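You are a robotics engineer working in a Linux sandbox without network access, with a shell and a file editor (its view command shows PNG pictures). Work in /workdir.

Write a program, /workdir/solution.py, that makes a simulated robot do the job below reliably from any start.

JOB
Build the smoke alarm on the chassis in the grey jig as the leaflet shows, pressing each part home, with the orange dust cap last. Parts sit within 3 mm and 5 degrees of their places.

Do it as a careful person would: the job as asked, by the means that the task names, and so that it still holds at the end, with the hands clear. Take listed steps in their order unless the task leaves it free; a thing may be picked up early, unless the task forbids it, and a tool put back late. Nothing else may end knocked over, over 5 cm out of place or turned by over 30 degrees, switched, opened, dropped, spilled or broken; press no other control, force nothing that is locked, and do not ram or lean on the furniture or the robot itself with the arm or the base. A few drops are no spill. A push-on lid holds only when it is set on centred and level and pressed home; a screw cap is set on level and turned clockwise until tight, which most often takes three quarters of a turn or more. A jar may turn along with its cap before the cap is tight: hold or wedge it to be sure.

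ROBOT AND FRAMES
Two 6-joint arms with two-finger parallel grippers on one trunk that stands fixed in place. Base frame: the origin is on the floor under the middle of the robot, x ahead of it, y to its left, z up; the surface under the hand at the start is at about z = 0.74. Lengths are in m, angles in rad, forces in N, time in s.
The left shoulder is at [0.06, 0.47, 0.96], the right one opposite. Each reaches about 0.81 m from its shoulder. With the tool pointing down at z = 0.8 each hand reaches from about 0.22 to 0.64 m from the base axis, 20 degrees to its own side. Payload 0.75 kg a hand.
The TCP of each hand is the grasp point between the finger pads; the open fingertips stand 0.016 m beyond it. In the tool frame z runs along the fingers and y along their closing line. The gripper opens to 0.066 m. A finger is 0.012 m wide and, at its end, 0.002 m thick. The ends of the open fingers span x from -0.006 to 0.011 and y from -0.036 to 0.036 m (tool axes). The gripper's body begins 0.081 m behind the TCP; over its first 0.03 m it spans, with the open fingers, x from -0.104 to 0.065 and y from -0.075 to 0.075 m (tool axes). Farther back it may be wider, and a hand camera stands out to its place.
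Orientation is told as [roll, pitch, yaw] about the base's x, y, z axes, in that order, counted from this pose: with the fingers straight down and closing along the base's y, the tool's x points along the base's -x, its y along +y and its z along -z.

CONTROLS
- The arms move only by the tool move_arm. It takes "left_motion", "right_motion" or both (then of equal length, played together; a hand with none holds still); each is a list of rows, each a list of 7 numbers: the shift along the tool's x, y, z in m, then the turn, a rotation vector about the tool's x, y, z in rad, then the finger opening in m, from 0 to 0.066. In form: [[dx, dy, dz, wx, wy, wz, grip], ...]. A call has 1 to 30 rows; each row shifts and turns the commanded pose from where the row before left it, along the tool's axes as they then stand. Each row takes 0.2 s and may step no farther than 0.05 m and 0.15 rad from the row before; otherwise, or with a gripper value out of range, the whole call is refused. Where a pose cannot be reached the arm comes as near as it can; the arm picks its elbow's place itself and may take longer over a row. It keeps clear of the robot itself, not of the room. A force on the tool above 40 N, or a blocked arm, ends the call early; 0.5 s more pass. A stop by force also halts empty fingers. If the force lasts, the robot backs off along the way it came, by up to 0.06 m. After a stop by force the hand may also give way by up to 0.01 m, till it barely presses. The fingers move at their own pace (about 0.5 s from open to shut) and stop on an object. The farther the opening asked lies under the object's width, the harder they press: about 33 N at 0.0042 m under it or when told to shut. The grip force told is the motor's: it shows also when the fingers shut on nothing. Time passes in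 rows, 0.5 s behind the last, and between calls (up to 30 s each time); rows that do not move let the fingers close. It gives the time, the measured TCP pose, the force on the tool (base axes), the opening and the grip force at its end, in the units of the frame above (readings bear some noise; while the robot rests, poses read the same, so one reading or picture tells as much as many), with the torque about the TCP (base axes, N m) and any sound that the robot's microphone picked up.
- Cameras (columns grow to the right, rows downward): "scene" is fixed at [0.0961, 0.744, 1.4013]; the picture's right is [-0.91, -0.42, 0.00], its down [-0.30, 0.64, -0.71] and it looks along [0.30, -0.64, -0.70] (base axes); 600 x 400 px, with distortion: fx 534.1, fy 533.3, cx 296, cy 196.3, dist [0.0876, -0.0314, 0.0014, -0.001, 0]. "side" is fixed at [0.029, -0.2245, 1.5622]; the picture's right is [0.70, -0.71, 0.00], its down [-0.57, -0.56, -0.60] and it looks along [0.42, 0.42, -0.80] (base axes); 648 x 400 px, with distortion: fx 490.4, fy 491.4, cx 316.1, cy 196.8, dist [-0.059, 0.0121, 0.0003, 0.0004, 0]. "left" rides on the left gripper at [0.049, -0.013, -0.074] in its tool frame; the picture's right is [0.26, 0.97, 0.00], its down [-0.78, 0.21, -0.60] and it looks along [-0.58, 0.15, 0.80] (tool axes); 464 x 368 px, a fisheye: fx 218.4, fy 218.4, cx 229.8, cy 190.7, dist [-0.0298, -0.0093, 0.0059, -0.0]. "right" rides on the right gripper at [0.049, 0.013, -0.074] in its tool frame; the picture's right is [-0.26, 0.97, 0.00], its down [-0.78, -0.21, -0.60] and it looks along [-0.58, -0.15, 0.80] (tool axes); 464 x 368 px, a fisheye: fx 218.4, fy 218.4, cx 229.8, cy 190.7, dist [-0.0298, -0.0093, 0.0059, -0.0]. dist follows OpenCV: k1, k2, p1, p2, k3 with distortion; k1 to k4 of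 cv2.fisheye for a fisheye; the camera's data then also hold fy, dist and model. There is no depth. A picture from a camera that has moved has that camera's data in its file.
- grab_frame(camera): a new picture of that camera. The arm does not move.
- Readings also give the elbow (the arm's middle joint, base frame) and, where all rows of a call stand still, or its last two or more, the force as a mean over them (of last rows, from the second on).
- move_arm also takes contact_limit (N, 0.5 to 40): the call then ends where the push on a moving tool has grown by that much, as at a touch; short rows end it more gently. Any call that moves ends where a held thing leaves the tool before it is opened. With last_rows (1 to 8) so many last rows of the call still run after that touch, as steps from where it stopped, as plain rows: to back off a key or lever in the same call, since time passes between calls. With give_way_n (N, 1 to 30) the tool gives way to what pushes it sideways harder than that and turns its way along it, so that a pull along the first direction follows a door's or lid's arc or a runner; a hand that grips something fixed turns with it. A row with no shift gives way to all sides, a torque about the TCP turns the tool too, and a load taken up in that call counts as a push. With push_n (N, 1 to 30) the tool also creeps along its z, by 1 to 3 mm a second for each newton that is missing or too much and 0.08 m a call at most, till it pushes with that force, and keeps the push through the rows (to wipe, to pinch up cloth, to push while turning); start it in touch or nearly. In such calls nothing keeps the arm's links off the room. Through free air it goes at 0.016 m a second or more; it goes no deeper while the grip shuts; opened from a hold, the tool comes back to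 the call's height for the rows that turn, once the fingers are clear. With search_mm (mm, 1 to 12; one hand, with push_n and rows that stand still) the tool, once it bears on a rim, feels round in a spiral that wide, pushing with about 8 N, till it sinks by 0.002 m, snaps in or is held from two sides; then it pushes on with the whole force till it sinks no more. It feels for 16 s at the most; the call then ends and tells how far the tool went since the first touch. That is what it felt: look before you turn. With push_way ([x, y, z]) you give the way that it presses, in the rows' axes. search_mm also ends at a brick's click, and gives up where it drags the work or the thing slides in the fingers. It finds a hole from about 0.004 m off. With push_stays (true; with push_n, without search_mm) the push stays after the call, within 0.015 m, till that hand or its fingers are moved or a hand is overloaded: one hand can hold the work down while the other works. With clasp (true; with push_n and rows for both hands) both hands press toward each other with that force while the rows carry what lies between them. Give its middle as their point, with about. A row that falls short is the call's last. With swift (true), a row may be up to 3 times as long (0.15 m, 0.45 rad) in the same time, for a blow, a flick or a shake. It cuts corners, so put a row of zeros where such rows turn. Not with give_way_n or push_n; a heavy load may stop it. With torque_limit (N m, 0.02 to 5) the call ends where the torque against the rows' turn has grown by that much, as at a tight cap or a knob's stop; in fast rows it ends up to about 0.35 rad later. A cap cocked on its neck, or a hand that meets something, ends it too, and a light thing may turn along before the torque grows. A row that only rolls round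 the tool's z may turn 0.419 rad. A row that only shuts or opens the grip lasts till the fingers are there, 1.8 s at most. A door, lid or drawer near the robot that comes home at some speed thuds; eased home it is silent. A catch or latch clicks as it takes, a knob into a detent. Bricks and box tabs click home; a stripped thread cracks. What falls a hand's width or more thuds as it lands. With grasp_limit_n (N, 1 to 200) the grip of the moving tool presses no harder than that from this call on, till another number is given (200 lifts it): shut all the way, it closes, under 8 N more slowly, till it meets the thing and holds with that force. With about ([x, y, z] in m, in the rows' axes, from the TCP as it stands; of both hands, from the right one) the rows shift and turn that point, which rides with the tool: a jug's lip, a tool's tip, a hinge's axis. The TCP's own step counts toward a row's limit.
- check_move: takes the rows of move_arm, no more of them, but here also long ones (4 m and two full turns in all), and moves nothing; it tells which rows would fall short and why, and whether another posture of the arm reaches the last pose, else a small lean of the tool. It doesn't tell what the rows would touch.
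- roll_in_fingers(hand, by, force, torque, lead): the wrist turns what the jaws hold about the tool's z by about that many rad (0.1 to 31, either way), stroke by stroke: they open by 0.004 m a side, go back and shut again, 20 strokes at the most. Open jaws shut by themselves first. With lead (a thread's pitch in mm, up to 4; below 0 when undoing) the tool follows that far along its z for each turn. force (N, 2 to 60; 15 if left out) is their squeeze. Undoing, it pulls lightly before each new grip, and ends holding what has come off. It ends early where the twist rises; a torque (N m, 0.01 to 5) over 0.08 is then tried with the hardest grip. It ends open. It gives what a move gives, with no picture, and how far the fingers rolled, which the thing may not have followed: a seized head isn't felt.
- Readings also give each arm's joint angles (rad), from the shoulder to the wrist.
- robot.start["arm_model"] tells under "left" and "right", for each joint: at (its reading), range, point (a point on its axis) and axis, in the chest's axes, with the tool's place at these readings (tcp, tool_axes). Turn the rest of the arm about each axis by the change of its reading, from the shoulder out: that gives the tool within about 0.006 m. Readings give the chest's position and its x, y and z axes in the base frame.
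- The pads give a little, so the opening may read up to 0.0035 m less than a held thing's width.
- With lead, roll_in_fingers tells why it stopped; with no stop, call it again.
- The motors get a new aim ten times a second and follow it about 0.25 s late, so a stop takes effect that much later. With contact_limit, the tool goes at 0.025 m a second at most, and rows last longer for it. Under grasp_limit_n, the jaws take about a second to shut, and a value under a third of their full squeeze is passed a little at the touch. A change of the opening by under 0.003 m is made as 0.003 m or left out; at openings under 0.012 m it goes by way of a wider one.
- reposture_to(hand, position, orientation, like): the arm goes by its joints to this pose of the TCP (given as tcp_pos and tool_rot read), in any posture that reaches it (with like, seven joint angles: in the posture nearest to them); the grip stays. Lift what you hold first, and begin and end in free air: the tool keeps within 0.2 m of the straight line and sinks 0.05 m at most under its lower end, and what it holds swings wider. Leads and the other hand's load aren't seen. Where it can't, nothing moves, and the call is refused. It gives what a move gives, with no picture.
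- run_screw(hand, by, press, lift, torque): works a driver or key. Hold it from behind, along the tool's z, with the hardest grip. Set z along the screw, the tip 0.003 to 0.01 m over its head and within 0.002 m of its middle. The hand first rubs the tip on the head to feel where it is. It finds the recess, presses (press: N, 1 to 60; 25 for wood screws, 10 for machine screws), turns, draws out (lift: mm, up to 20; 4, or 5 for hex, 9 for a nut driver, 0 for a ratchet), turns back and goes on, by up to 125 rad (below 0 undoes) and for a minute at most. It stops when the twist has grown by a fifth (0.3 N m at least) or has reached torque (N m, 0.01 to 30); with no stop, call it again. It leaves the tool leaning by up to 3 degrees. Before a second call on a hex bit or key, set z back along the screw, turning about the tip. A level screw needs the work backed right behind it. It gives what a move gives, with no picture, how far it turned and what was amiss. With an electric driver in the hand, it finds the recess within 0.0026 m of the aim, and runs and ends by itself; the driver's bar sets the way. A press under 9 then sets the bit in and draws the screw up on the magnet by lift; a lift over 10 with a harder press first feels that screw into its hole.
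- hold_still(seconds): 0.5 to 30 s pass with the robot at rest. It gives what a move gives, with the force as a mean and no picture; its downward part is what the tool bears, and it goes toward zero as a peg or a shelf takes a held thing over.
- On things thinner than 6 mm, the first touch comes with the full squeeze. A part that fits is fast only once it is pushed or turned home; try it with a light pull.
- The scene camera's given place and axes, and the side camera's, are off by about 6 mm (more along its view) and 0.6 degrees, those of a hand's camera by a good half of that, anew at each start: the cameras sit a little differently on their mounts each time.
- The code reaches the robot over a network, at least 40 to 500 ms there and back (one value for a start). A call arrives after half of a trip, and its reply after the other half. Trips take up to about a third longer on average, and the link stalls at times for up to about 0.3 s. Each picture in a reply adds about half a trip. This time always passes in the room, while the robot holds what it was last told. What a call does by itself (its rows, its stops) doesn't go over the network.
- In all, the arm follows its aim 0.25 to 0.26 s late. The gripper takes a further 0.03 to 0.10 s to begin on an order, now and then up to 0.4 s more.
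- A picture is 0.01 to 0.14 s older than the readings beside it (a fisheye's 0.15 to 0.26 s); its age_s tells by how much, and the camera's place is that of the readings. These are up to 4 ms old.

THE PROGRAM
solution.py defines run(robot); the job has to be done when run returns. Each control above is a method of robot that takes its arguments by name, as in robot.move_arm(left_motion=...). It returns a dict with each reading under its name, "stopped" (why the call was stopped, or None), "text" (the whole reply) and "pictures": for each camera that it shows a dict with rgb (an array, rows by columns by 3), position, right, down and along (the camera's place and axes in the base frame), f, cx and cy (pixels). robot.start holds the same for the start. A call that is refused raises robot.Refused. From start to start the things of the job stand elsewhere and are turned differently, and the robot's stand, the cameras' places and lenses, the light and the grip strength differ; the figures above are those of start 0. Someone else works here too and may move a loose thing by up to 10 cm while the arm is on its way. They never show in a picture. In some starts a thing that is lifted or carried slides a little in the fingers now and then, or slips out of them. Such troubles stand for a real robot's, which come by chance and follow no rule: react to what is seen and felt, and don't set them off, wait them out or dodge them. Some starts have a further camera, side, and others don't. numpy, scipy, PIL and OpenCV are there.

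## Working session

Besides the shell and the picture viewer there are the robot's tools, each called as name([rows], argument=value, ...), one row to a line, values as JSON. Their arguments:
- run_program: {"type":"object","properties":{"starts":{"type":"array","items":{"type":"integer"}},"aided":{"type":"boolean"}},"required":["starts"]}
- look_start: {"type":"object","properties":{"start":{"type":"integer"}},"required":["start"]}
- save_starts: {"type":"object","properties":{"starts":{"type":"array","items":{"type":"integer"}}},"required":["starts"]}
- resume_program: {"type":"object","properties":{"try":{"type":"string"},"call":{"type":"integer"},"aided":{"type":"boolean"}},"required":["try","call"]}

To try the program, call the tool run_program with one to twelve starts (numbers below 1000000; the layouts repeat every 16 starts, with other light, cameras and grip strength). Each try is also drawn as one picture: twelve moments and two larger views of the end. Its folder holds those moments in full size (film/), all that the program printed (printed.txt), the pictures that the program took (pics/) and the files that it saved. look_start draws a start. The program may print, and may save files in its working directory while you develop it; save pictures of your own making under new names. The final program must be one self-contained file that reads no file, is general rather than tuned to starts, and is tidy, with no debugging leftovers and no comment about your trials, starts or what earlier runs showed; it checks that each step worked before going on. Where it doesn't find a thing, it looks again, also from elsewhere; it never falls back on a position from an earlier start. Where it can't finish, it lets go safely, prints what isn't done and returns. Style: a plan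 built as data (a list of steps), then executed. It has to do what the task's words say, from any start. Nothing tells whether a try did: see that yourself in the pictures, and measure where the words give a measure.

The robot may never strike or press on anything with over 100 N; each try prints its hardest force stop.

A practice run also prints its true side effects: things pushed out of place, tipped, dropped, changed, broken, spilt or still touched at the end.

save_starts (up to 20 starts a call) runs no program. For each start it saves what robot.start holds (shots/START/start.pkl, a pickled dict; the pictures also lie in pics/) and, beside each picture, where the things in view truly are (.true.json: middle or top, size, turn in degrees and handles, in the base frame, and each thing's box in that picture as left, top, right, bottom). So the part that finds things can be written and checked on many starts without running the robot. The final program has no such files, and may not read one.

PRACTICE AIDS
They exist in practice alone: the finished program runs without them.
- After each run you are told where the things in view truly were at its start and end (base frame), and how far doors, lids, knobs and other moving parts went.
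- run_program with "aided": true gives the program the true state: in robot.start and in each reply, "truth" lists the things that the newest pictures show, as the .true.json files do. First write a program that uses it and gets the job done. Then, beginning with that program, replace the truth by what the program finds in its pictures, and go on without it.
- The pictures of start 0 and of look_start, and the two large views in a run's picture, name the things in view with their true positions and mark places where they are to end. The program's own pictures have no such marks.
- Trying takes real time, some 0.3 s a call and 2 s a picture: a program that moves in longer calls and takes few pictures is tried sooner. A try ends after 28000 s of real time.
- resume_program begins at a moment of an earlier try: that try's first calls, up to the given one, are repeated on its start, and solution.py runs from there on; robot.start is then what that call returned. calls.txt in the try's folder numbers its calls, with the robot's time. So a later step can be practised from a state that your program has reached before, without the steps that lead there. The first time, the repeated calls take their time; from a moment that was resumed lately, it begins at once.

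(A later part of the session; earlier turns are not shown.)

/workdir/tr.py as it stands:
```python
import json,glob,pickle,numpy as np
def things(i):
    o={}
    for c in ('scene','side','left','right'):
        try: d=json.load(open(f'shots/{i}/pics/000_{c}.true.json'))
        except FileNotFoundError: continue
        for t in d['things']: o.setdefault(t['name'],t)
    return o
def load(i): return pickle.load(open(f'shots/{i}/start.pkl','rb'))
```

View /workdir/v/m0.png

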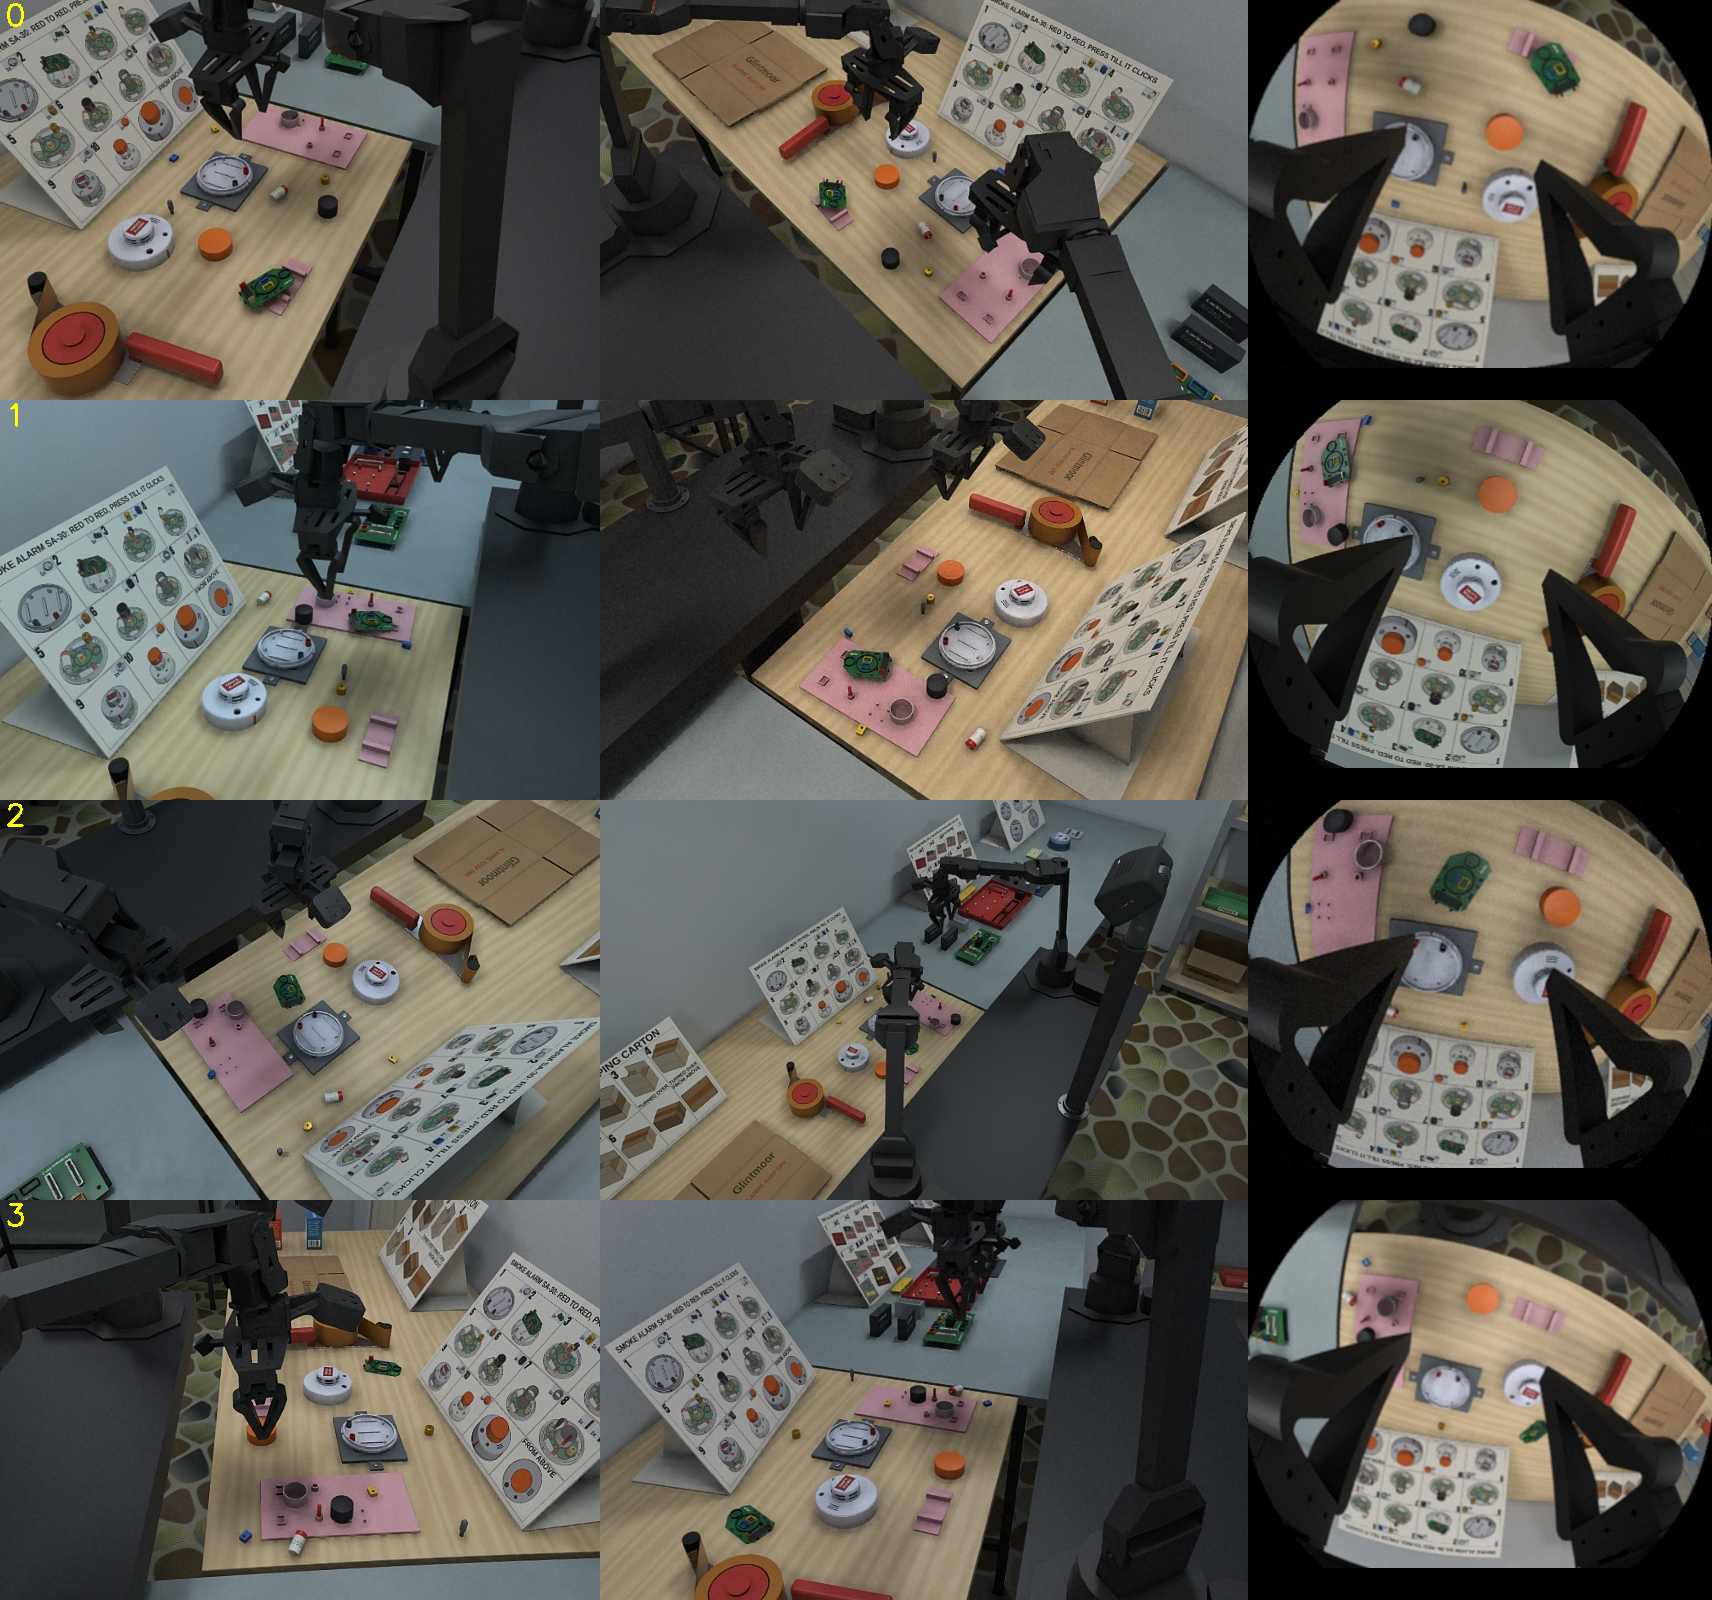

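View /workdir/v/m2.png

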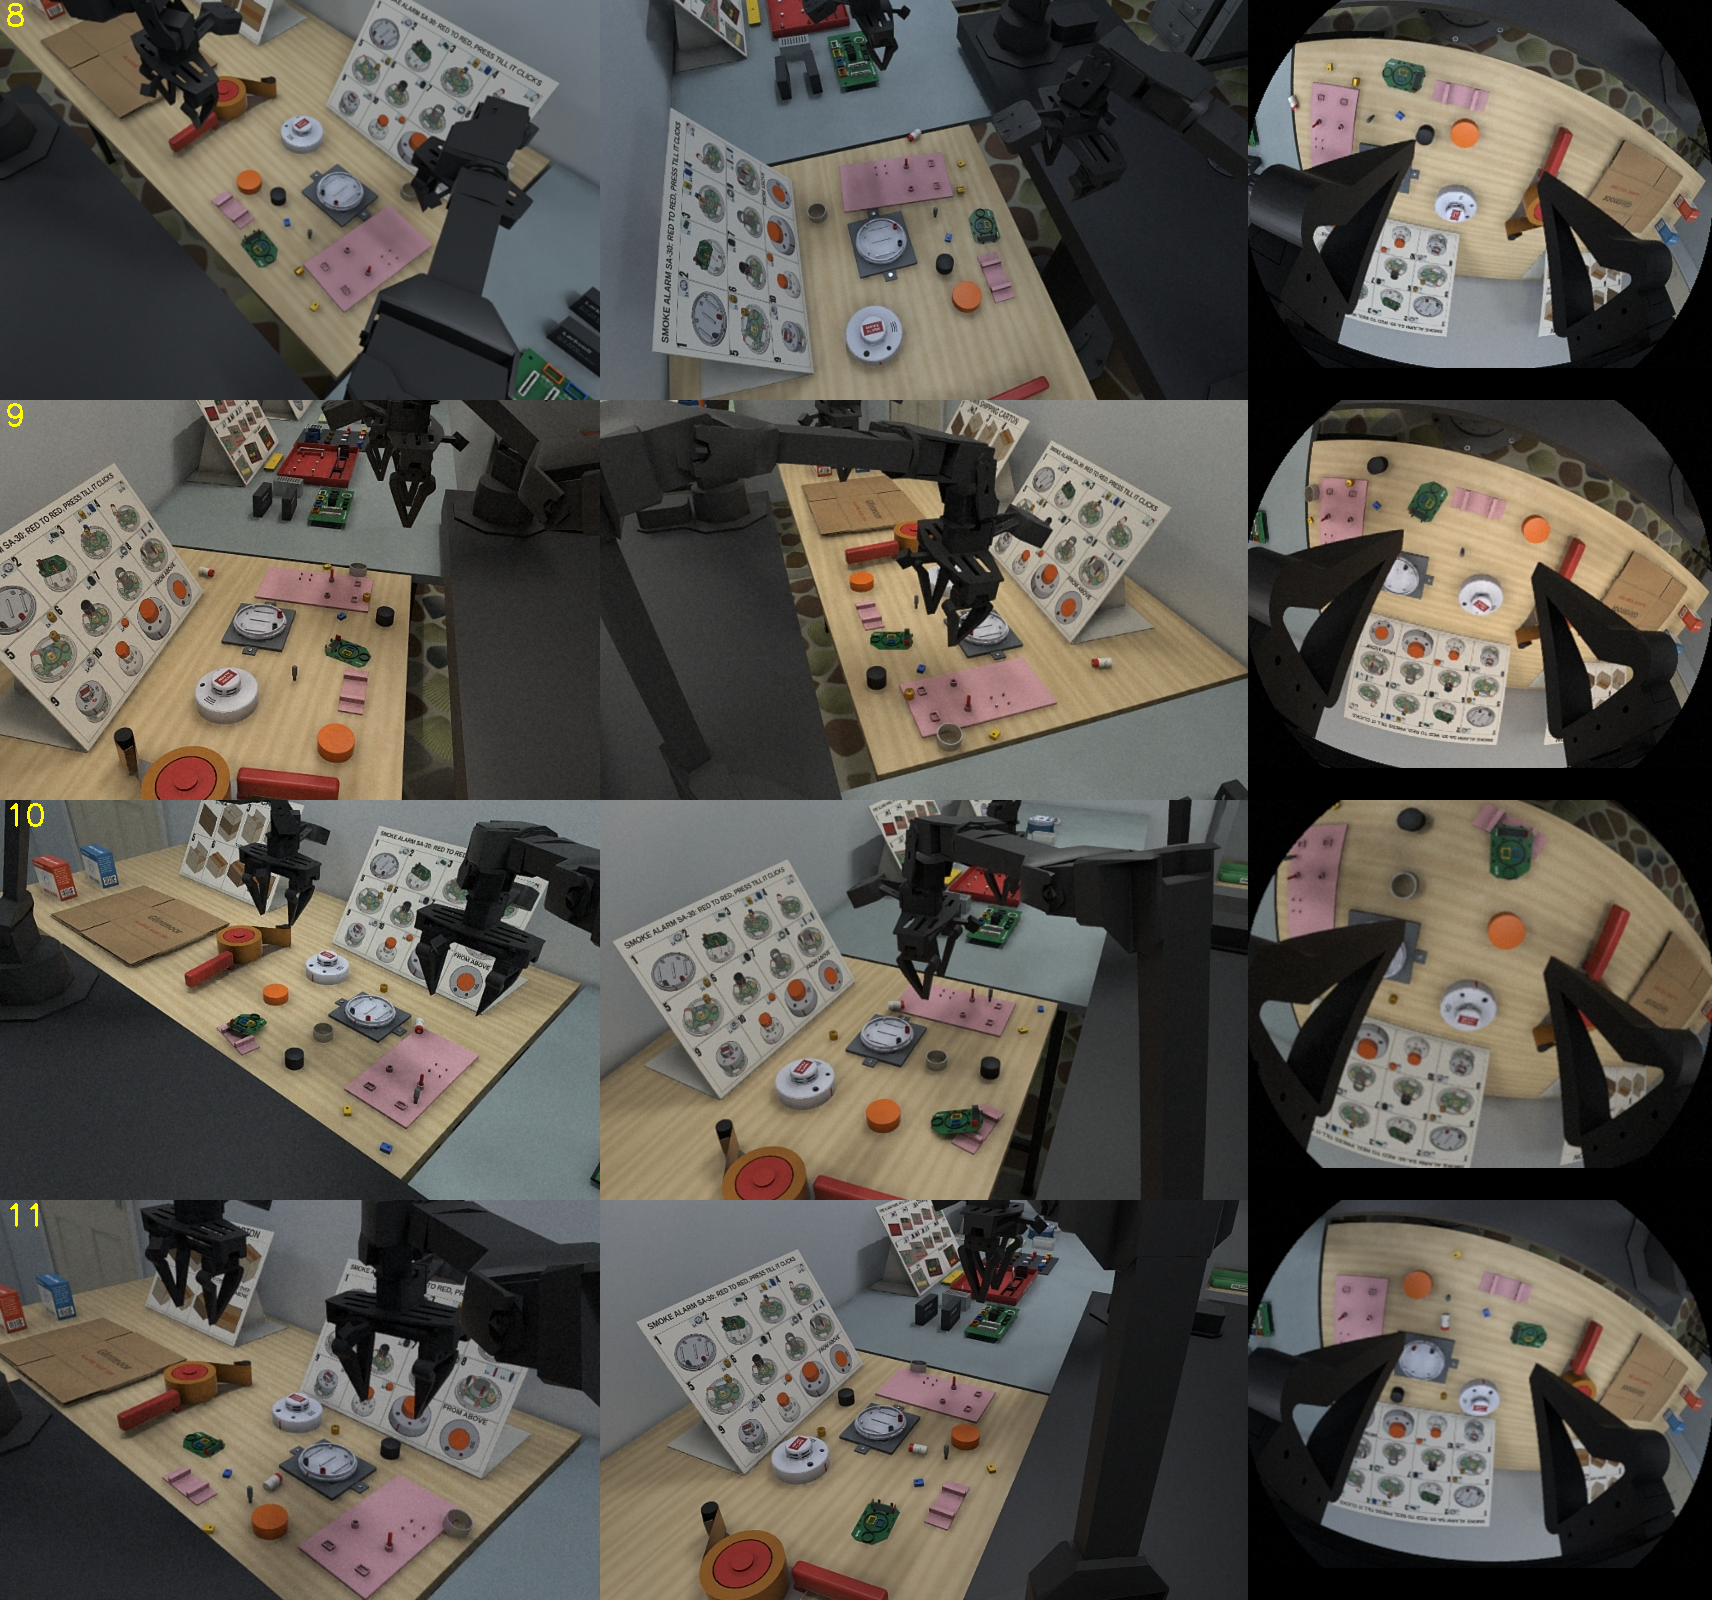

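look_start(start=8)

```text
time_s: 0.0
left_tcp_pos: [0.2794, 0.0766, 1.0638]
left_tool_rot: [0.019, 0.011, -0.004]
left_ft_force: [0.1, -0.2, 0.5]
left_wrist_torque: [-0.04, 0.03, -0.02]
left_finger_gap: 0.066
left_finger_force: 0.0
left_joint angles: [1.061, 0.344, 0.0, 1.089, 0.002, 1.73, 1.058]
left_elbow: [0.1371, 0.333, 1.222]
right_tcp_pos: [0.4543, -0.3131, 1.007]
right_tool_rot: [-0.007, 0.021, 0.001]
right_ft_force: [-0.7, -0.7, 0.2]
right_wrist_torque: [0.01, -0.06, 0.01]
right_finger_gap: 0.066
right_finger_force: 0.1
right_joint angles: [0.377, 0.244, 0.0, 1.426, 0.002, 1.494, 0.374]
right_elbow: [0.1809, -0.422, 1.2371]
chest position: [-0.0, -0.0001, 0.96]
chest axes: [[1.0, 0.0, 0.0], [0.0, 1.0, 0.0], [0.0, 0.0, 1.0]]
pictures: runs/002_start8/pics/000_scene.png, runs/002_start8/pics/000_right.png, runs/002_start8/pics/000_left.png, runs/002_start8/pics/000_side.png
```

View /workdir/runs/002_start8/pics/000_side.png

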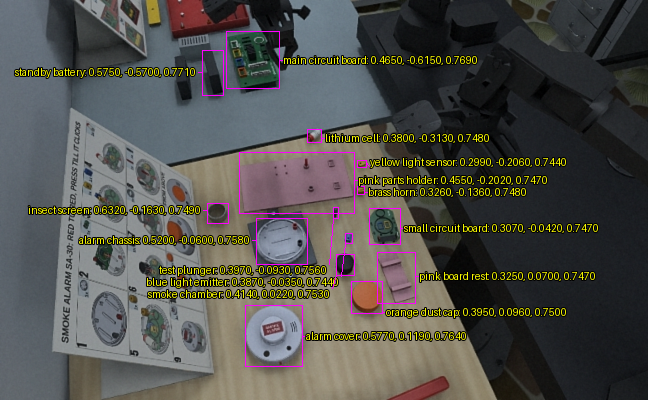

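```bash
cd /workdir; cat > solution.py <<'E'
import numpy as np, pickle, time
from scipy.spatial.transform import Rotation as Rot
R0=np.diag([-1.,1,-1])
def pose(r,h):
    return np.array(r[h+'_tcp_pos']), Rot.from_euler('xyz',r[h+'_tool_rot']).as_matrix()@R0
def run(robot):
    log=[]
    st=robot.start
    print([k for k in st.keys()])
    print(st.get('truth'))
    cmd={h:pose(st,h) for h in('left','right')}
    def go(h,p,R,grip=0.066,pic=True):
        p0,Ra=cmd[h]; p=np.array(p)
        rv=Rot.from_matrix(Ra.T@R).as_rotvec()
        n=int(max(np.linalg.norm(p-p0)/0.035,np.linalg.norm(rv)/0.12))+1
        rows=[];Rc=Ra
        for i in range(n):
            rows.append([*(Rc.T@(p-p0)/n),*(rv/n),grip]); Rc=Rc@Rot.from_rotvec(rv/n).as_matrix()
        rows=[[float(x) for x in r] for r in rows]+[[0,0,0,0,0,0,grip]]*2
        t=time.time()
        r=robot.move_arm(**{h+'_motion':rows})
        cmd[h]=(p,R)
        q,Q=pose(r,h)
        print('go',h,p.round(3),'err',((q-p)*1000).round(1),np.degrees(Rot.from_matrix(Q@R.T).as_rotvec()).round(2),r['stopped'],list(r.get('pictures',{})),r['time_s'],round(time.time()-t,2),r[h+'_ft_force'])
        if len(log)==0: print(r['text']); print(r.keys())
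        if pic:
            t=time.time()
            g=robot.grab_frame(camera=h)
            print('  pic',round(time.time()-t,2))
            if len(log)==0: print(g['text']); print(g.keys()); print(g.get('truth'))
            log.append((r,g))
    def ori(yaw,pitch=0,roll=0): return Rot.from_euler('xyz',[roll,pitch,yaw],degrees=True).as_matrix()@R0
    T={t['name']:t for t in (st['truth'] if isinstance(st['truth'],list) else st['truth']['things'])}
    def look(h,tgt,d,R):
        c=np.array([0.049,-0.013 if h=='left' else 0.013,-0.074]); a=np.array([-0.58,0.15 if h=='left' else -0.15,0.8])
        go(h,np.array(tgt)-R@(c+a*d),R)
    go('right',[0.3,-0.3,1.0],ori(0))
    for y in (0.27,0.14,0.01):
        for x,z in ((0.78,0.93),(0.72,0.83)):
            look('left',[x,y,z],0.16,ori(-10,-20))
    go('left',[0.45,0.2,0.95],ori(0),pic=False)
    for n in ('alarm chassis','small circuit board','alarm cover'):
        c=np.array(T[n]['centre'])
        go('left',c+[0,0,0.08],ori(0))
        go('left',c+[0.0,0,0.055],ori(-40,25))
    go('left',[0.35,0.3,0.95],ori(0),pic=False)
    pickle.dump(log,open('log.pkl','wb'))
E
```

```text
(no output)
```

run_program(starts=[0], aided=true)

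```text
start 0: the program ran to its end; ended at 40 s after 28 calls; force stops 0; side effects: none; picture: runs/003_start0/film.png
truly, at the start (base frame, m): insect screen middle [0.487, -0.067, 0.755], turned -20.0 degrees; test plunger middle [0.561, 0.25, 0.756], turned -94.0 degrees; red light pipe middle [0.418, -0.073, 0.761], turned 90.0 degrees; small circuit board middle [0.339, 0.327, 0.761], turned -125.0 degrees; blue light emitter middle [0.64, 0.128, 0.744], turned -4.0 degrees; yellow light sensor middle [0.617, 0.016, 0.744], turned -122.0 degrees; lithium cell middle [0.413, 0.134, 0.748], turned 162.0 degrees; brass horn middle [0.352, 0.065, 0.747], turned 142.0 degrees; smoke chamber middle [0.319, 0.134, 0.753], turned -5.0 degrees; alarm cover middle [0.559, 0.332, 0.764], turned -91.0 degrees; orange dust cap middle [0.451, 0.286, 0.75], turned -119.0 degrees; pink board rest middle [0.316, 0.306, 0.747], turned -94.0 degrees; alarm chassis middle [0.52, 0.14, 0.758], turned -90.0 degrees; pink parts holder middle [0.448, -0.042, 0.747], turned -90.0 degrees; red tape gun middle [0.474, 0.512, 0.769], turned 5.0 degrees; alarm leaflet middle [0.771, 0.139, 0.873], turned -89.0 degrees
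truly, at the end (base frame, m): insect screen middle [0.487, -0.067, 0.755], turned -20.0 degrees; test plunger middle [0.561, 0.25, 0.756], turned -94.0 degrees; red light pipe middle [0.418, -0.073, 0.761], turned 90.0 degrees; small circuit board middle [0.35, 0.352, 0.755], turned 123.0 degrees; blue light emitter middle [0.64, 0.128, 0.744], turned -4.0 degrees; yellow light sensor middle [0.617, 0.016, 0.744], turned -122.0 degrees; lithium cell middle [0.413, 0.134, 0.748], turned 162.0 degrees; brass horn middle [0.352, 0.065, 0.747], turned 142.0 degrees; smoke chamber middle [0.319, 0.134, 0.753], turned -5.0 degrees; alarm cover middle [0.559, 0.332, 0.764], turned -91.0 degrees; orange dust cap middle [0.451, 0.286, 0.75], turned -119.0 degrees; pink board rest middle [0.306, 0.322, 0.747], turned -90.0 degrees; main circuit board middle [0.465, -0.415, 0.769], turned -90.0 degrees; dark board rest middle [0.465, -0.415, 0.747], turned -90.0 degrees; standby battery middle [0.575, -0.37, 0.771], turned -88.0 degrees; red tape gun middle [0.474, 0.512, 0.769], turned 5.0 degrees
truly, parts that move: brown shipping carton right bottom flap turns from 90 (shut) to 0 (open) degrees: -0 at the start, -0 to -0 on the way, -0 at the end; brown shipping carton right wall turns from 90 (shut) to 0 (open) degrees: 2 at the start, 2 to 2 on the way, 2 at the end; brown shipping carton back bottom flap turns from 90 (shut) to 0 (open) degrees: 0 at the start, 0 to 0 on the way, 0 at the end
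st cap', 'centre': [0.451, 0.286, 0.75], 'size': [0.054, 0.054, 0.021], 'yaw': -119.0, 'tilt': 0, 'foot_top_z': [0.74, 0.761]}, {'name': 'pink board rest', 'centre': [0.316, 0.306, 0.747], 'size': [0.1, 0.04, 0.014], 'yaw': -94.0, 'tilt': 0, 'foot_top_z': [0.74, 0.754]}, {'name': 'alarm chassis', 'centre': [0.52, 0.14, 0.758], 'size': [0.101, 0.101, 0.021], 'yaw': -90.0, 'tilt': 0, 'foot_top_z': [0.748, 0.769]}, {'name': 'main circuit board', 'centre': [0.465, -0.415, 0.769], 'size': [0.21, 0.1, 0.028], 'yaw': -90.0, 'tilt': 0, 'foot_top_z': [0.755, 0.783]}, {'name': 'dark board rest', 'centre': [0.465, -0.415, 0.747], 'size': [0.22, 0.08, 0.015], 'yaw': -90.0, 'tilt': 0, 'foot_top_z': [0.74, 0.755]}, {'name': 'standby battery', 'centre': [0.575, -0.37, 0.771], 'size': [0.096, 0.025, 0.062], 'yaw': -88.0, 'tilt': 0, 'foot_top_z': [0.74, 0.802]}]
go left [0.719 0.27  0.966] err [-77.2 -11.    2.8] [0.47 5.61 2.49] None [] 5.5 2.37 [-4.7, 1.7, 0.6]
  pic 1.64
go left [0.659 0.27  0.866] err [-83.9  -6.9   0. ] [0.97 6.23 2.26] None [] 8.1 2.08 [9.6, -3.8, -1.8]
  pic 1.2
go left [0.719 0.14  0.966] err [-97.   45.4 -36.7] [0.68 5.47 2.38] None [] 10.2 1.63 [-3.4, 3.0, 0.0]
  pic 1.33
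go left [0.659 0.14  0.866] err [-105.7   43.3  -40.3] [1.33 6.06 2.44] None [] 12.8 1.98 [9.8, -5.5, -2.1]
  pic 1.75
go left [0.719 0.01  0.966] err [-128.6  105.7  -81.2] [0.91 5.31 2.87] None [] 14.8 1.59 [-2.9, 1.9, 1.0]
  pic 1.2
go left [0.659 0.01  0.866] err [-137.1  104.5  -85. ] [1.6  5.9  2.29] None [] 17.3 2.23 [9.4, -7.2, -3.5]
  pic 1.25
go left [0.45 0.2  0.95] err [-133.8   88.6  -56.6] [0.31 4.59 2.16] None [] 20.7 2.82 [4.4, -3.6, -1.6]
go left [0.52  0.14  0.838] err [-142.7  100.   -59. ] [0.53 4.94 2.26] None [] 22.9 2.65 [-3.2, 3.4, 1.0]
  pic 1.37
go left [0.52  0.14  0.813] err [-143.4   99.6  -55.4] [0.97 4.86 3.48] None [] 25.9 2.51 [-6.6, 5.2, 8.2]
  pic 1.76
go left [0.339 0.327 0.841] err [-139.8   78.9  -45.6] [0.16 5.21 0.22] None [] 28.8 2.77 [3.1, -1.6, -2.5]
  pic 1.29
go left [0.339 0.327 0.816] err [-143.3   81.6  -24.7] [ -4.99 -14.95  34.04] None [] 30.4 1.35 [-3.1, 1.9, 0.9]
  pic 1.19
go left [0.559 0.332 0.844] err [-201.6  195.4   19. ] [ -5.57 -13.88  32.85] None [] 33.5 2.43 [-4.8, -1.4, 0.4]
  pic 1.72
go left [0.559 0.332 0.819] err [-192.8  200.2   19.9] [ -5.56 -14.4   34.16] None [] 36.5 2.22 [-5.3, -1.0, 1.1]
  pic 1.41
go left [0.35 0.3  0.95] err [-164.7   91.6  -22.2] [ -5.34 -15.05  33.62] None [] 39.7 2.58 [3.1, -0.3, 1.7]
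```

```bash
cd /workdir/runs/003_start0; ls . pics film; cut -c1-400 printed.txt | head -60; head -8 calls.txt | cut -c1-300
```

```text
.:
calls.txt
film
film.png
log.pkl
pics
printed.txt
solution.py

film:
00_0s.png
01_5s.png
02_5s.png
03_13s.png
04_21s.png
05_21s.png
06_26s.png
07_26s.png
08_33s.png
09_40s.png
10_40s.png
11_40s.png

pics:
000_left.json
000_left.png
000_right.json
000_right.png
000_scene.json
000_scene.png
000_side.json
000_side.png
002_right.json
002_right.png
005_left.json
005_left.png
007_left.json
007_left.png
009_left.json
009_left.png
012_left.json
012_left.png
014_left.json
014_left.png
016_left.json
016_left.png
020_left.json
020_left.png
023_left.json
023_left.png
025_left.json
025_left.png
027_left.json
027_left.png
030_left.json
030_left.png
032_left.json
032_left.png
['stopped', 'text', 'time_s', 'left_tcp_pos', 'left_tool_rot', 'left_ft_force', 'left_wrist_torque', 'left_finger_gap', 'left_finger_force', 'left_joint angles', 'left_elbow', 'right_tcp_pos', 'right_tool_rot', 'right_ft_force', 'right_wrist_torque', 'right_finger_gap', 'right_finger_force', 'right_joint angles', 'right_elbow', 'chest position', 'chest axes', 'truth', 'pictures', 'arm_model']
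[{'name': 'insect screen', 'centre': [0.487, -0.067, 0.755], 'size': [0.038, 0.038, 0.019], 'yaw': -20.0, 'tilt': 0, 'foot_top_z': [0.746, 0.765]}, {'name': 'test plunger', 'centre': [0.561, 0.25, 0.756], 'size': [0.009, 0.009, 0.032], 'yaw': -94.0, 'tilt': 0, 'foot_top_z': [0.74, 0.772]}, {'name': 'red light pipe', 'centre': [0.418, -0.073, 0.761], 'size': [0.006, 0.006, 0.031], 'yaw': 90.0, 'til
go right [ 0.3 -0.3  1. ] err [0.6 2.9 0.5] [ 0.    0.17 -0.11] None [] 2.5 2.28 [3.8, 3.9, 2.3]
time_s: 2.5
left_tcp_pos: [0.4062, 0.2333, 0.9818]
left_tool_rot: [0.012, 0.019, -0.004]
left_ft_force: [-1.0, 0.5, 0.5]
left_mean force: [-1.67, 0.84, -0.61]
left_wrist_torque: [0.0, -0.09, -0.01]
left_finger_gap: 0.0659
left_finger_force: 0.2
left_joint angles: [0.6, 0.241, 0.0, 1.518, 0.0, 1.407, 0.595]
left_elbow: [0.1668, 0.397, 1.2369]
right_tcp_pos: [0.3006, -0.2971, 1.0005]
right_tool_rot: [0.0, 0.003, -0.002]
right_ft_force: [3.8, 3.9, 2.3]
right_mean force: [3.62, 2.95, 0.98]
right_wrist_torque: [-0.1, 0.04, -0.07]
right_finger_gap: 0.0659
right_finger_force: 0.2
right_joint angles: [0.621, -0.183, 0.0, 1.974, 0.003, 1.353, 0.623]
right_elbow: [0.0631, -0.4679, 1.2659]
right joints allow a turn about the tool's z of: [2.443, -3.665]
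chest position: [0.0, -0.0, 0.9598]
chest axes: [[1.0, 0.0, 0.0], [0.0, 1.0, 0.0], [0.0, 0.0, 1.0]]
dict_keys(['stopped', 'text', 'time_s', 'left_tcp_pos', 'left_tool_rot', 'left_ft_force', 'left_mean force', 'left_wrist_torque', 'left_finger_gap', 'left_finger_force', 'left_joint angles', 'left_elbow', 'right_tcp_pos', 'right_tool_rot', 'right_ft_force', 'right_mean force', 'right_wrist_torque', 'right_finger_gap', 'right_finger_force', 'right_joint angles', 'right_elbow', "right joints allow a
  pic 1.28
taken
dict_keys(['stopped', 'text', 'taken', 'truth', 'pictures'])
[{'name': 'insect screen', 'centre': [0.487, -0.067, 0.755], 'size': [0.038, 0.038, 0.019], 'yaw': -20.0, 'tilt': 0, 'foot_top_z': [0.746, 0.765]}, {'name': 'test plunger', 'centre': [0.561, 0.25, 0.756], 'size': [0.009, 0.009, 0.032], 'yaw': -94.0, 'tilt': 0, 'foot_top_z': [0.74, 0.772]}, {'name': 'red light pipe', 'centre': [0.418, -0.073, 0.761], 'size': [0.006, 0.006, 0.031], 'yaw': 90.0, 'til
go left [0.719 0.27  0.966] err [-77.2 -11.    2.8] [0.47 5.61 2.49] None [] 5.5 2.37 [-4.7, 1.7, 0.6]
  pic 1.64
go left [0.659 0.27  0.866] err [-83.9  -6.9   0. ] [0.97 6.23 2.26] None [] 8.1 2.08 [9.6, -3.8, -1.8]
  pic 1.2
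go left [0.719 0.14  0.966] err [-97.   45.4 -36.7] [0.68 5.47 2.38] None [] 10.2 1.63 [-3.4, 3.0, 0.0]
  pic 1.33
go left [0.659 0.14  0.866] err [-105.7   43.3  -40.3] [1.33 6.06 2.44] None [] 12.8 1.98 [9.8, -5.5, -2.1]
  pic 1.75
go left [0.719 0.01  0.966] err [-128.6  105.7  -81.2] [0.91 5.31 2.87] None [] 14.8 1.59 [-2.9, 1.9, 1.0]
  pic 1.2
go left [0.659 0.01  0.866] err [-137.1  104.5  -85. ] [1.6  5.9  2.29] None [] 17.3 2.23 [9.4, -7.2, -3.5]
  pic 1.25
go left [0.45 0.2  0.95] err [-133.8   88.6  -56.6] [0.31 4.59 2.16] None [] 20.7 2.82 [4.4, -3.6, -1.6]
go left [0.52  0.14  0.838] err [-142.7  100.   -59. ] [0.53 4.94 2.26] None [] 22.9 2.65 [-3.2, 3.4, 1.0]
  pic 1.37
go left [0.52  0.14  0.813] err [-143.4   99.6  -55.4] [0.97 4.86 3.48] None [] 25.9 2.51 [-6.6, 5.2, 8.2]
  pic 1.76
go left [0.339 0.327 0.841] err [-139.8   78.9  -45.6] [0.16 5.21 0.22] None [] 28.8 2.77 [3.1, -1.6, -2.5]
  pic 1.29
go left [0.339 0.327 0.816] err [-143.3   81.6  -24.7] [ -4.99 -14.95  34.04] None [] 30.4 1.35 [-3.1, 1.9, 0.9]
  pic 1.19
go left [0.559 0.332 0.844] err [-201.6  195.4   19. ] [ -5.57 -13.88  32.85] None [] 33.5 2.43 [-4.8, -1.4, 0.4]
  pic 1.72
go left [0.559 0.332 0.819] err [-192.8  200.2   19.9] [ -5.56 -14.4   34.16] None [] 36.5 2.22 [-5.3, -1.0, 1.1]
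  pic 1.41
go left [0.35 0.3  0.95] err [-164.7   91.6  -22.2] [ -5.34 -15.05  33.62] None [] 39.7 2.58 [3.1, -0.3, 1.7]
1 2.5 s move_arm
2 2.8 s grab_frame
3 5.5 s move_arm
4 5.8 s grab_frame
5 8.1 s move_arm
6 8.3 s grab_frame
7 10.2 s move_arm
8 10.5 s grab_frame
```

```bash
cd /workdir; cat > sheet.py <<'E'
import cv2,numpy as np,sys
def sheet(ims,cols=3,scale=1,out='v/a.png',labels=None):
    ims=[cv2.imread(i) if isinstance(i,str) else i for i in ims]
    ims=[cv2.resize(i,None,fx=scale,fy=scale,interpolation=cv2.INTER_CUBIC) if scale!=1 else i.copy() for i in ims]
    H=max(i.shape[0] for i in ims);W=max(i.shape[1] for i in ims)
    rows=(len(ims)+cols-1)//cols
    o=np.zeros((rows*H,cols*W,3),np.uint8)
    for k,i in enumerate(ims):
        if labels: cv2.putText(i,str(labels[k]),(3,14),0,0.5,(0,255,255),1)
        o[k//cols*H:k//cols*H+i.shape[0],k%cols*W:k%cols*W+i.shape[1]]=i
    cv2.imwrite(out,o)
if __name__=='__main__':
    sheet(sys.argv[3:],int(sys.argv[1]),float(sys.argv[2]),labels=[a.split('/')[-1][:-4] for a in sys.argv[3:]])
E
P=runs/003_start0/pics; python3 sheet.py 2 1.7 $P/005_left.png $P/007_left.png $P/020_left.png $P/023_left.png; python3 - <<'E'
from tr import *
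for i in range(16):
    s=load(i); m=s['arm_model']
    o=[]
    for h in m:
        p=np.array(m[h]['point']); o+=[p[1].tolist(),[round(float(np.linalg.norm(x)),4) for x in (p[3]-p[1],p[5]-p[3],np.array(m[h]['tcp'])-p[5])]]
    if i<4: print(i,s['chest position'],o)
E
```

```text
0 [0.0, -0.0, 0.9598] [[0.06, 0.47, 0.0], [0.3059, 0.2999, 0.1997], [0.06, -0.47, 0.0], [0.3058, 0.3, 0.1997]]
1 [0.0002, -0.0002, 0.96] [[0.06, 0.47, 0.0], [0.3059, 0.3, 0.1997], [0.06, -0.47, 0.0], [0.3058, 0.2999, 0.1997]]
2 [0.0001, -0.0001, 0.96] [[0.06, 0.47, 0.0], [0.3058, 0.3, 0.1998], [0.06, -0.47, 0.0], [0.3059, 0.2999, 0.1998]]
3 [0.0, 0.0001, 0.96] [[0.06, 0.47, 0.0], [0.3059, 0.3, 0.1997], [0.06, -0.47, 0.0], [0.3058, 0.3, 0.1998]]
```

View /workdir/v/a.png

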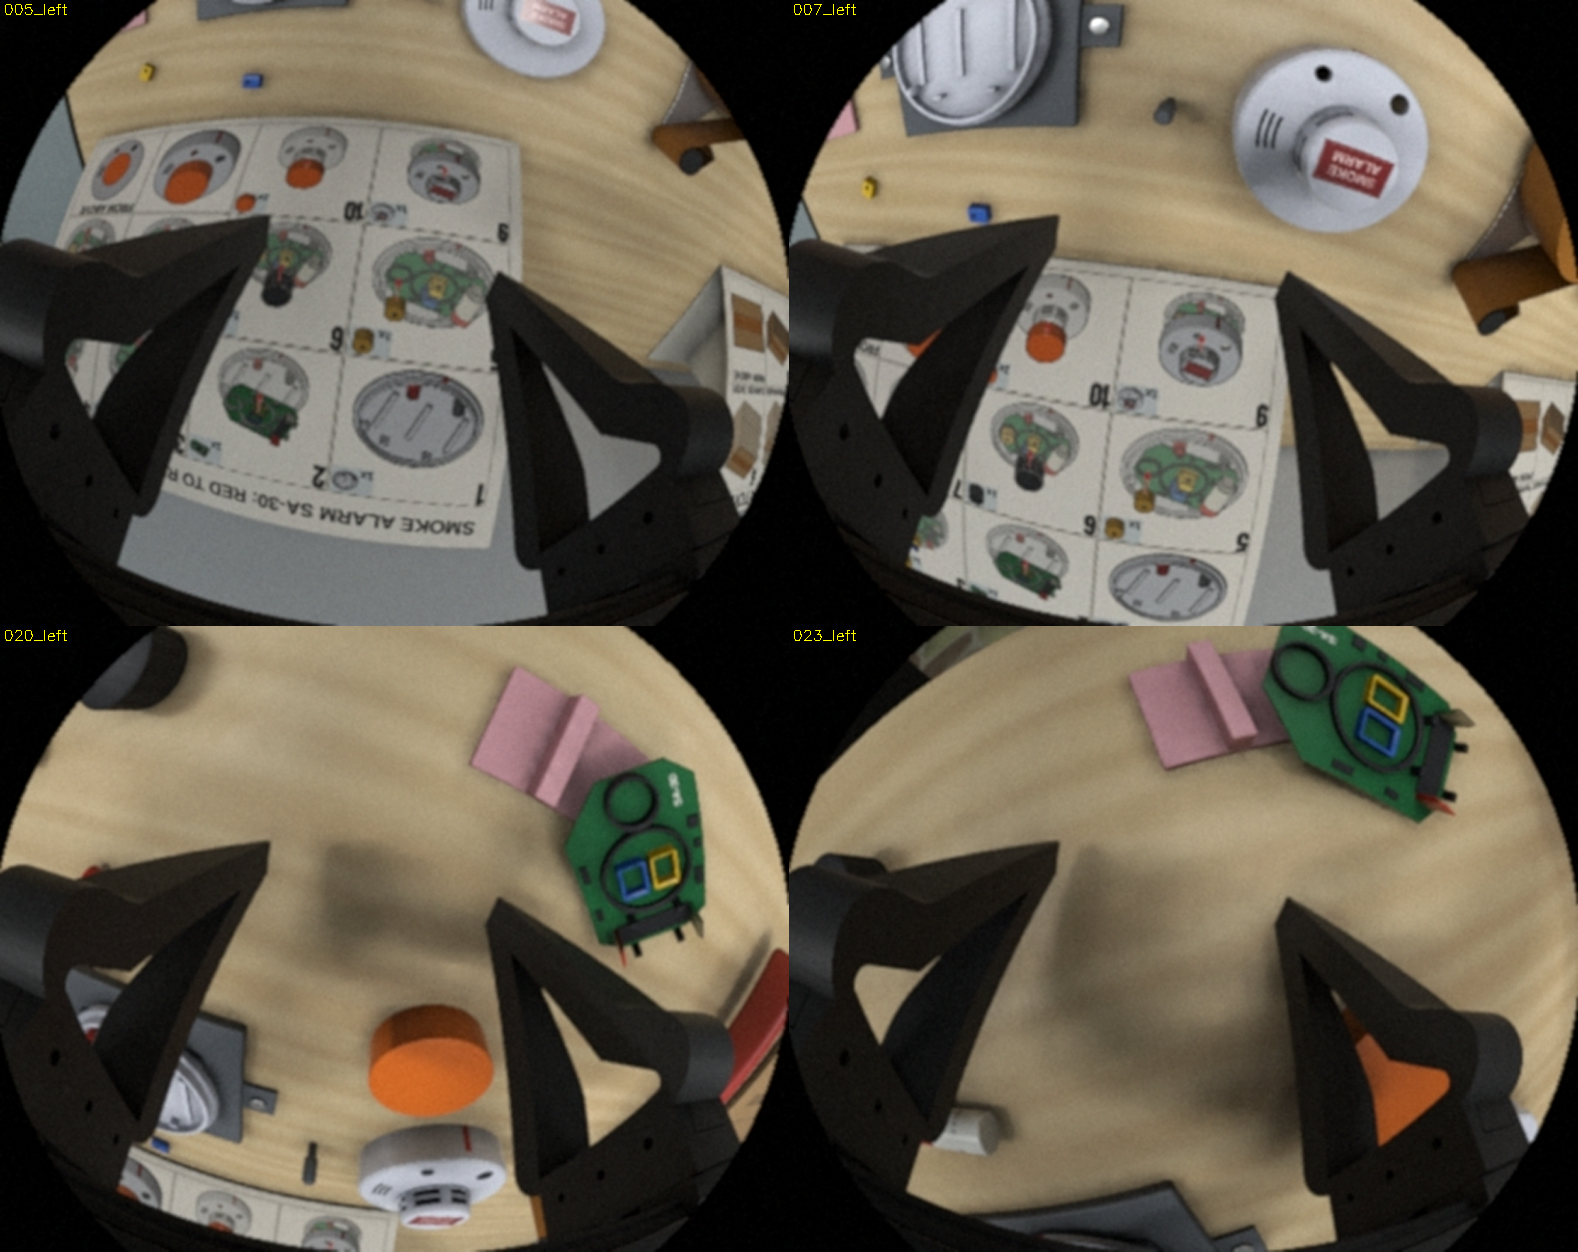

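```bash
cd /workdir; mkdir -p src; cat > kin.py <<'E'
import numpy as np, cv2
from scipy.spatial.transform import Rotation as Rot
DOWN=np.diag([-1.,1,-1])
SIDE={'left':-1,'right':1}
def rx(a): c,s=np.cos(a),np.sin(a); return np.array([[1,0,0],[0,c,-s],[0,s,c]])
def ry(a): c,s=np.cos(a),np.sin(a); return np.array([[c,0,s],[0,1,0],[-s,0,c]])
def rz(a): c,s=np.cos(a),np.sin(a); return np.array([[c,-s,0],[s,c,0],[0,0,1]])
def expm(v): return cv2.Rodrigues(np.asarray(v,float))[0]
def logm(R): return Rot.from_matrix(R).as_rotvec()
def frame(R=np.eye(3),p=(0,0,0)):
    T=np.eye(4);T[:3,:3]=R;T[:3,3]=p;return T
def inv(T): return frame(T[:3,:3].T,-T[:3,:3].T@T[:3,3])
FL=np.array([[0,0,1.],[0,1,0],[-1,0,0]])
def shoulder(h): return np.array([0.06,-SIDE[h]*0.47,0.96])
def fk(h,q):
    s=SIDE[h]
    R1=rz(s*q[0])@ry(q[1]); e=shoulder(h)+R1@[0.06,0,0.3]
    R3=R1@ry(q[3]-np.pi/2); w=e+R3@[0.3,0,0]
    R=R3@rx(s*q[4])@ry(q[5])@rx(s*q[6])@FL
    return frame(R,w+0.1997*R[:,2])
L1=np.hypot(.06,.3);A1=np.arctan2(.06,.3)
def ik(h,T):
    s=SIDE[h]; w=T[:3,3]-0.1997*T[:3,2]-shoulder(h)
    d=np.linalg.norm(w)
    if d>L1+0.3-1e-4 or d<0.1: return None
    a0=np.arctan2(w[1],w[0])
    el=np.arctan2(w[2],np.hypot(w[0],w[1]))
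    al=np.arccos((L1**2+d*d-.09)/(2*L1*d)); ga=np.arccos((L1**2+.09-d*d)/(2*L1*.3))
    q1=np.pi/2-el-al-A1; q3=np.pi-ga+A1
    M=(rz(a0)@ry(q1+q3-np.pi/2)).T@T[:3,:3]@FL.T
    q5=np.arccos(np.clip(M[0,0],-1,1)); q4=np.arctan2(M[1,0],-M[2,0]); q6=np.arctan2(M[0,1],M[0,2])
    return np.array([s*a0,q1,0,q3,s*q4,q5,s*q6])
def reach(h,T): return np.linalg.norm(T[:3,3]-0.1997*T[:3,2]-shoulder(h))
def rpose(r,h): return frame(Rot.from_euler('xyz',r[h+'_tool_rot']).as_matrix()@DOWN,r[h+'_tcp_pos'])
def campose(p): 
    R=np.array([p['right'],p['down'],p['along']]).T; u,_,v=np.linalg.svd(R)
    return frame(u@v,p['position'])
def radial(h,p,tilt,roll,side=0):
    "tool at p leaning outward by tilt, rolled about its axis"
    d=np.array(p)-shoulder(h)
    return frame(rz(np.arctan2(d[1],d[0]))@ry(-np.radians(tilt))@rx(np.radians(side))@DOWN@rz(np.radians(roll)),p)
E
python3 - <<'E'
from kin import *; from tr import *
np.set_printoptions(precision=4,suppress=True,linewidth=150)
for i in range(3):
    s=load(i)
    for h in SIDE:
        q=np.array(s['arm_model'][h]['at']); T=rpose(s,h)
        print((fk(h,q)-T)[:3,3], logm(fk(h,q)[:3,:3].T@T[:3,:3]), ik(h,T)-q)
        C=inv(T)@campose(s['pictures'][h]); print('   cam',C[:3,3],logm(C[:3,:3]))
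q=np.array([.3,.4,0,1.,.5,1.1,-2.5])
for h in SIDE: print(ik(h,fk(h,q)))
E
cat > explore_base.py <<'E'
import pickle,time
class Rig:
    def __init__(s,robot):
        s.robot=robot; s.last=robot.start; s.cmd={h:rpose(robot.start,h) for h in SIDE}; s.grip={h:0.066 for h in SIDE}; s.log=[]
        s.truth={}; s.note(robot.start)
    def note(s,r):
        for t in r.get('truth',[]): s.truth[t['name']]=t
    def rows(s,h,T,step=0.035):
        A=s.cmd[h]; qa,qb=ik(h,A),ik(h,T)
        assert qb is not None,'unreachable'
        far=np.abs(qa-qb).max()>0.3
        rv=logm(A[:3,:3].T@T[:3,:3])
        n=int(max(np.linalg.norm(T[:3,3]-A[:3,3])/step,np.abs(qa-qb).max()/0.11 if far else np.linalg.norm(rv)/0.1))+1
        while True:
            P=[A]
            for i in range(1,n+1):
                u=i/n; p=A[:3,3]*(1-u)+T[:3,3]*u
                if far:
                    F=fk(h,qa*(1-u)+qb*u); F[2,3]=max(F[2,3],min(p[2],F[2,3]+0.0)); P.append(F)
                else: P.append(frame(A[:3,:3]@expm(rv*u),p))
            D=[inv(a)@b for a,b in zip(P,P[1:])]
            R=[[*map(float,d[:3,3]),*map(float,logm(d[:3,:3])),s.grip[h]] for d in D]
            a=np.array(R)
            if np.linalg.norm(a[:,:3],axis=1).max()<0.048 and np.linalg.norm(a[:,3:6],axis=1).max()<0.145: return R
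            n+=2
    def go(s,h,T,still=2,quiet=False,step=0.035,**kw):
        R=s.rows(h,T,step)+[[0,0,0,0,0,0,s.grip[h]]]*still
        for i in range(0,len(R),30): r=s.robot.move_arm(**{h+'_motion':R[i:i+30]},**kw)
        s.cmd[h]=T; s.last=r; M=rpose(r,h)
        if not quiet: print('go',h,T[:3,3].round(3),'err',((M-T)[:3,3]*1000).round(1),np.degrees(logm(M[:3,:3]@T[:3,:3].T)).round(2),r['stopped'],r['time_s'],r[h+'_ft_force'],'reach %.3f'%reach(h,T))
        return r
    def pic(s,h,tag=''):
        g=s.robot.grab_frame(camera=h); s.note(g)
        s.log.append(dict(tag=tag,cam=h,pic=g['pictures'][h],r={k:v for k,v in s.last.items() if k not in('pictures','arm_model')},truth=g.get('truth'),cmd=dict(s.cmd)))
        return g
    def save(s): pickle.dump(s.log,open('log.pkl','wb'))
CAMP={'left':np.array([0.049,-0.013,-0.074]),'right':np.array([0.049,0.013,-0.074])}
def look(h,tgt,d,tilt,roll,off=15,side=0):
    T=radial(h,tgt,tilt,roll,side); a=ry(np.radians(-37-off+0))@[0,0,1.]; a=rz(np.radians(15*SIDE[h]))@a
    T[:3,3]=np.array(tgt)-T[:3,:3]@(CAMP[h]+a*d); return T
E
cat > ex1.py <<'E'
def run(robot):
    g=Rig(robot); T=dict(g.truth)
    g.go('right',radial('right',[0.3,-0.3,1.0],0,0))
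    for i in range(3): g.go('left',g.cmd['left'])
    for y in (0.29,0.19,0.09,-0.01):
        for x,z in ((0.79,0.93),(0.735,0.85),(0.70,0.79)):
            for tilt in (20,30,40,50,60):
                P=look('left',[x,y,z],0.125,tilt,0,off=0)
                if reach('left',P)<0.59: break
            else: continue
            g.go('left',P); g.pic('left','leaf')
    g.go('left',radial('left',[0.45,0.2,0.92],0,0))
    for n in ('alarm chassis','small circuit board','alarm cover','blue light emitter','test plunger','lithium cell','brass horn','smoke chamber','orange dust cap'):
        c=np.array(T[n]['centre']); top=T[n]['foot_top_z'][1]
        for tilt,roll in ((30,160),(30,90),(10,0),(30,-90)):
            for d in np.arange(0.06,0.2,0.005):
                P=look('left',c,d,tilt,roll)
                low=min((P@[0,y,0.016,1])[2] for y in(-.036,.036))
                if low>max(top+0.012,0.795): break
            if reach('left',P)>0.595: print('skip',n,tilt,roll); continue
            U=g.cmd['left'].copy(); U[2,3]=max(U[2,3],0.86); U[:2,3]-=0.01*U[:2,2]
            if reach('left',U)<0.6: g.go('left',U,still=0,quiet=True)
            U=P.copy(); U[2,3]=max(U[2,3],0.86)
            if reach('left',U)<0.6: g.go('left',U,still=0,quiet=True)
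            g.go('left',P); g.pic('left',n)
    g.go('left',radial('left',[0.35,0.3,0.95],0,0))
    g.save()
E
cat kin.py explore_base.py ex1.py > solution.py
```

```text
[ 0.0003 -0.0001 -0.    ] [ 0.0005 -0.0015 -0.0001] [ 0.0004 -0.0021  0.      0.0029 -0.0004 -0.0023  0.0006]
   cam [ 0.0482 -0.0125 -0.073 ] [-0.5439 -0.4172  1.2642]
[ 0.0001  0.0005 -0.0002] [-0.     -0.0009  0.0005] [-0.0001 -0.0022  0.      0.0029 -0.0007 -0.0013  0.0004]
   cam [ 0.0481  0.0135 -0.0735] [-0.4481 -0.5828  1.7596]
[ 0.0003 -0.0003 -0.0001] [-0.0008  0.0006 -0.0009] [ 0.     -0.0009  0.      0.001  -0.0002  0.0008  0.001 ]
   cam [ 0.0488 -0.0129 -0.0728] [-0.542  -0.4211  1.2637]
[ 0.0003  0.0005 -0.0001] [ 0.0005 -0.0013  0.0001] [ 0.0005 -0.0023  0.      0.003  -0.0014 -0.0009  0.0006]
   cam [ 0.0491  0.0137 -0.0735] [-0.4464 -0.5836  1.7597]
[ 0.0003 -0.0003 -0.0004] [-0.0007 -0.0012 -0.0017] [ 0.0008 -0.0021  0.      0.0024 -0.0013 -0.0004  0.0024]
   cam [ 0.0486 -0.0128 -0.0727] [-0.5438 -0.4186  1.2647]
[0.0005 0.0001 0.0001] [-0.0001 -0.0004  0.0011] [ 0.0006 -0.002   0.      0.0029 -0.0001 -0.0013  0.0017]
   cam [ 0.0495  0.0127 -0.0734] [-0.4494 -0.5825  1.7587]
[ 0.3  0.4  0.   1.   0.5  1.1 -2.5]
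[ 0.3  0.4  0.   1.   0.5  1.1 -2.5]
```

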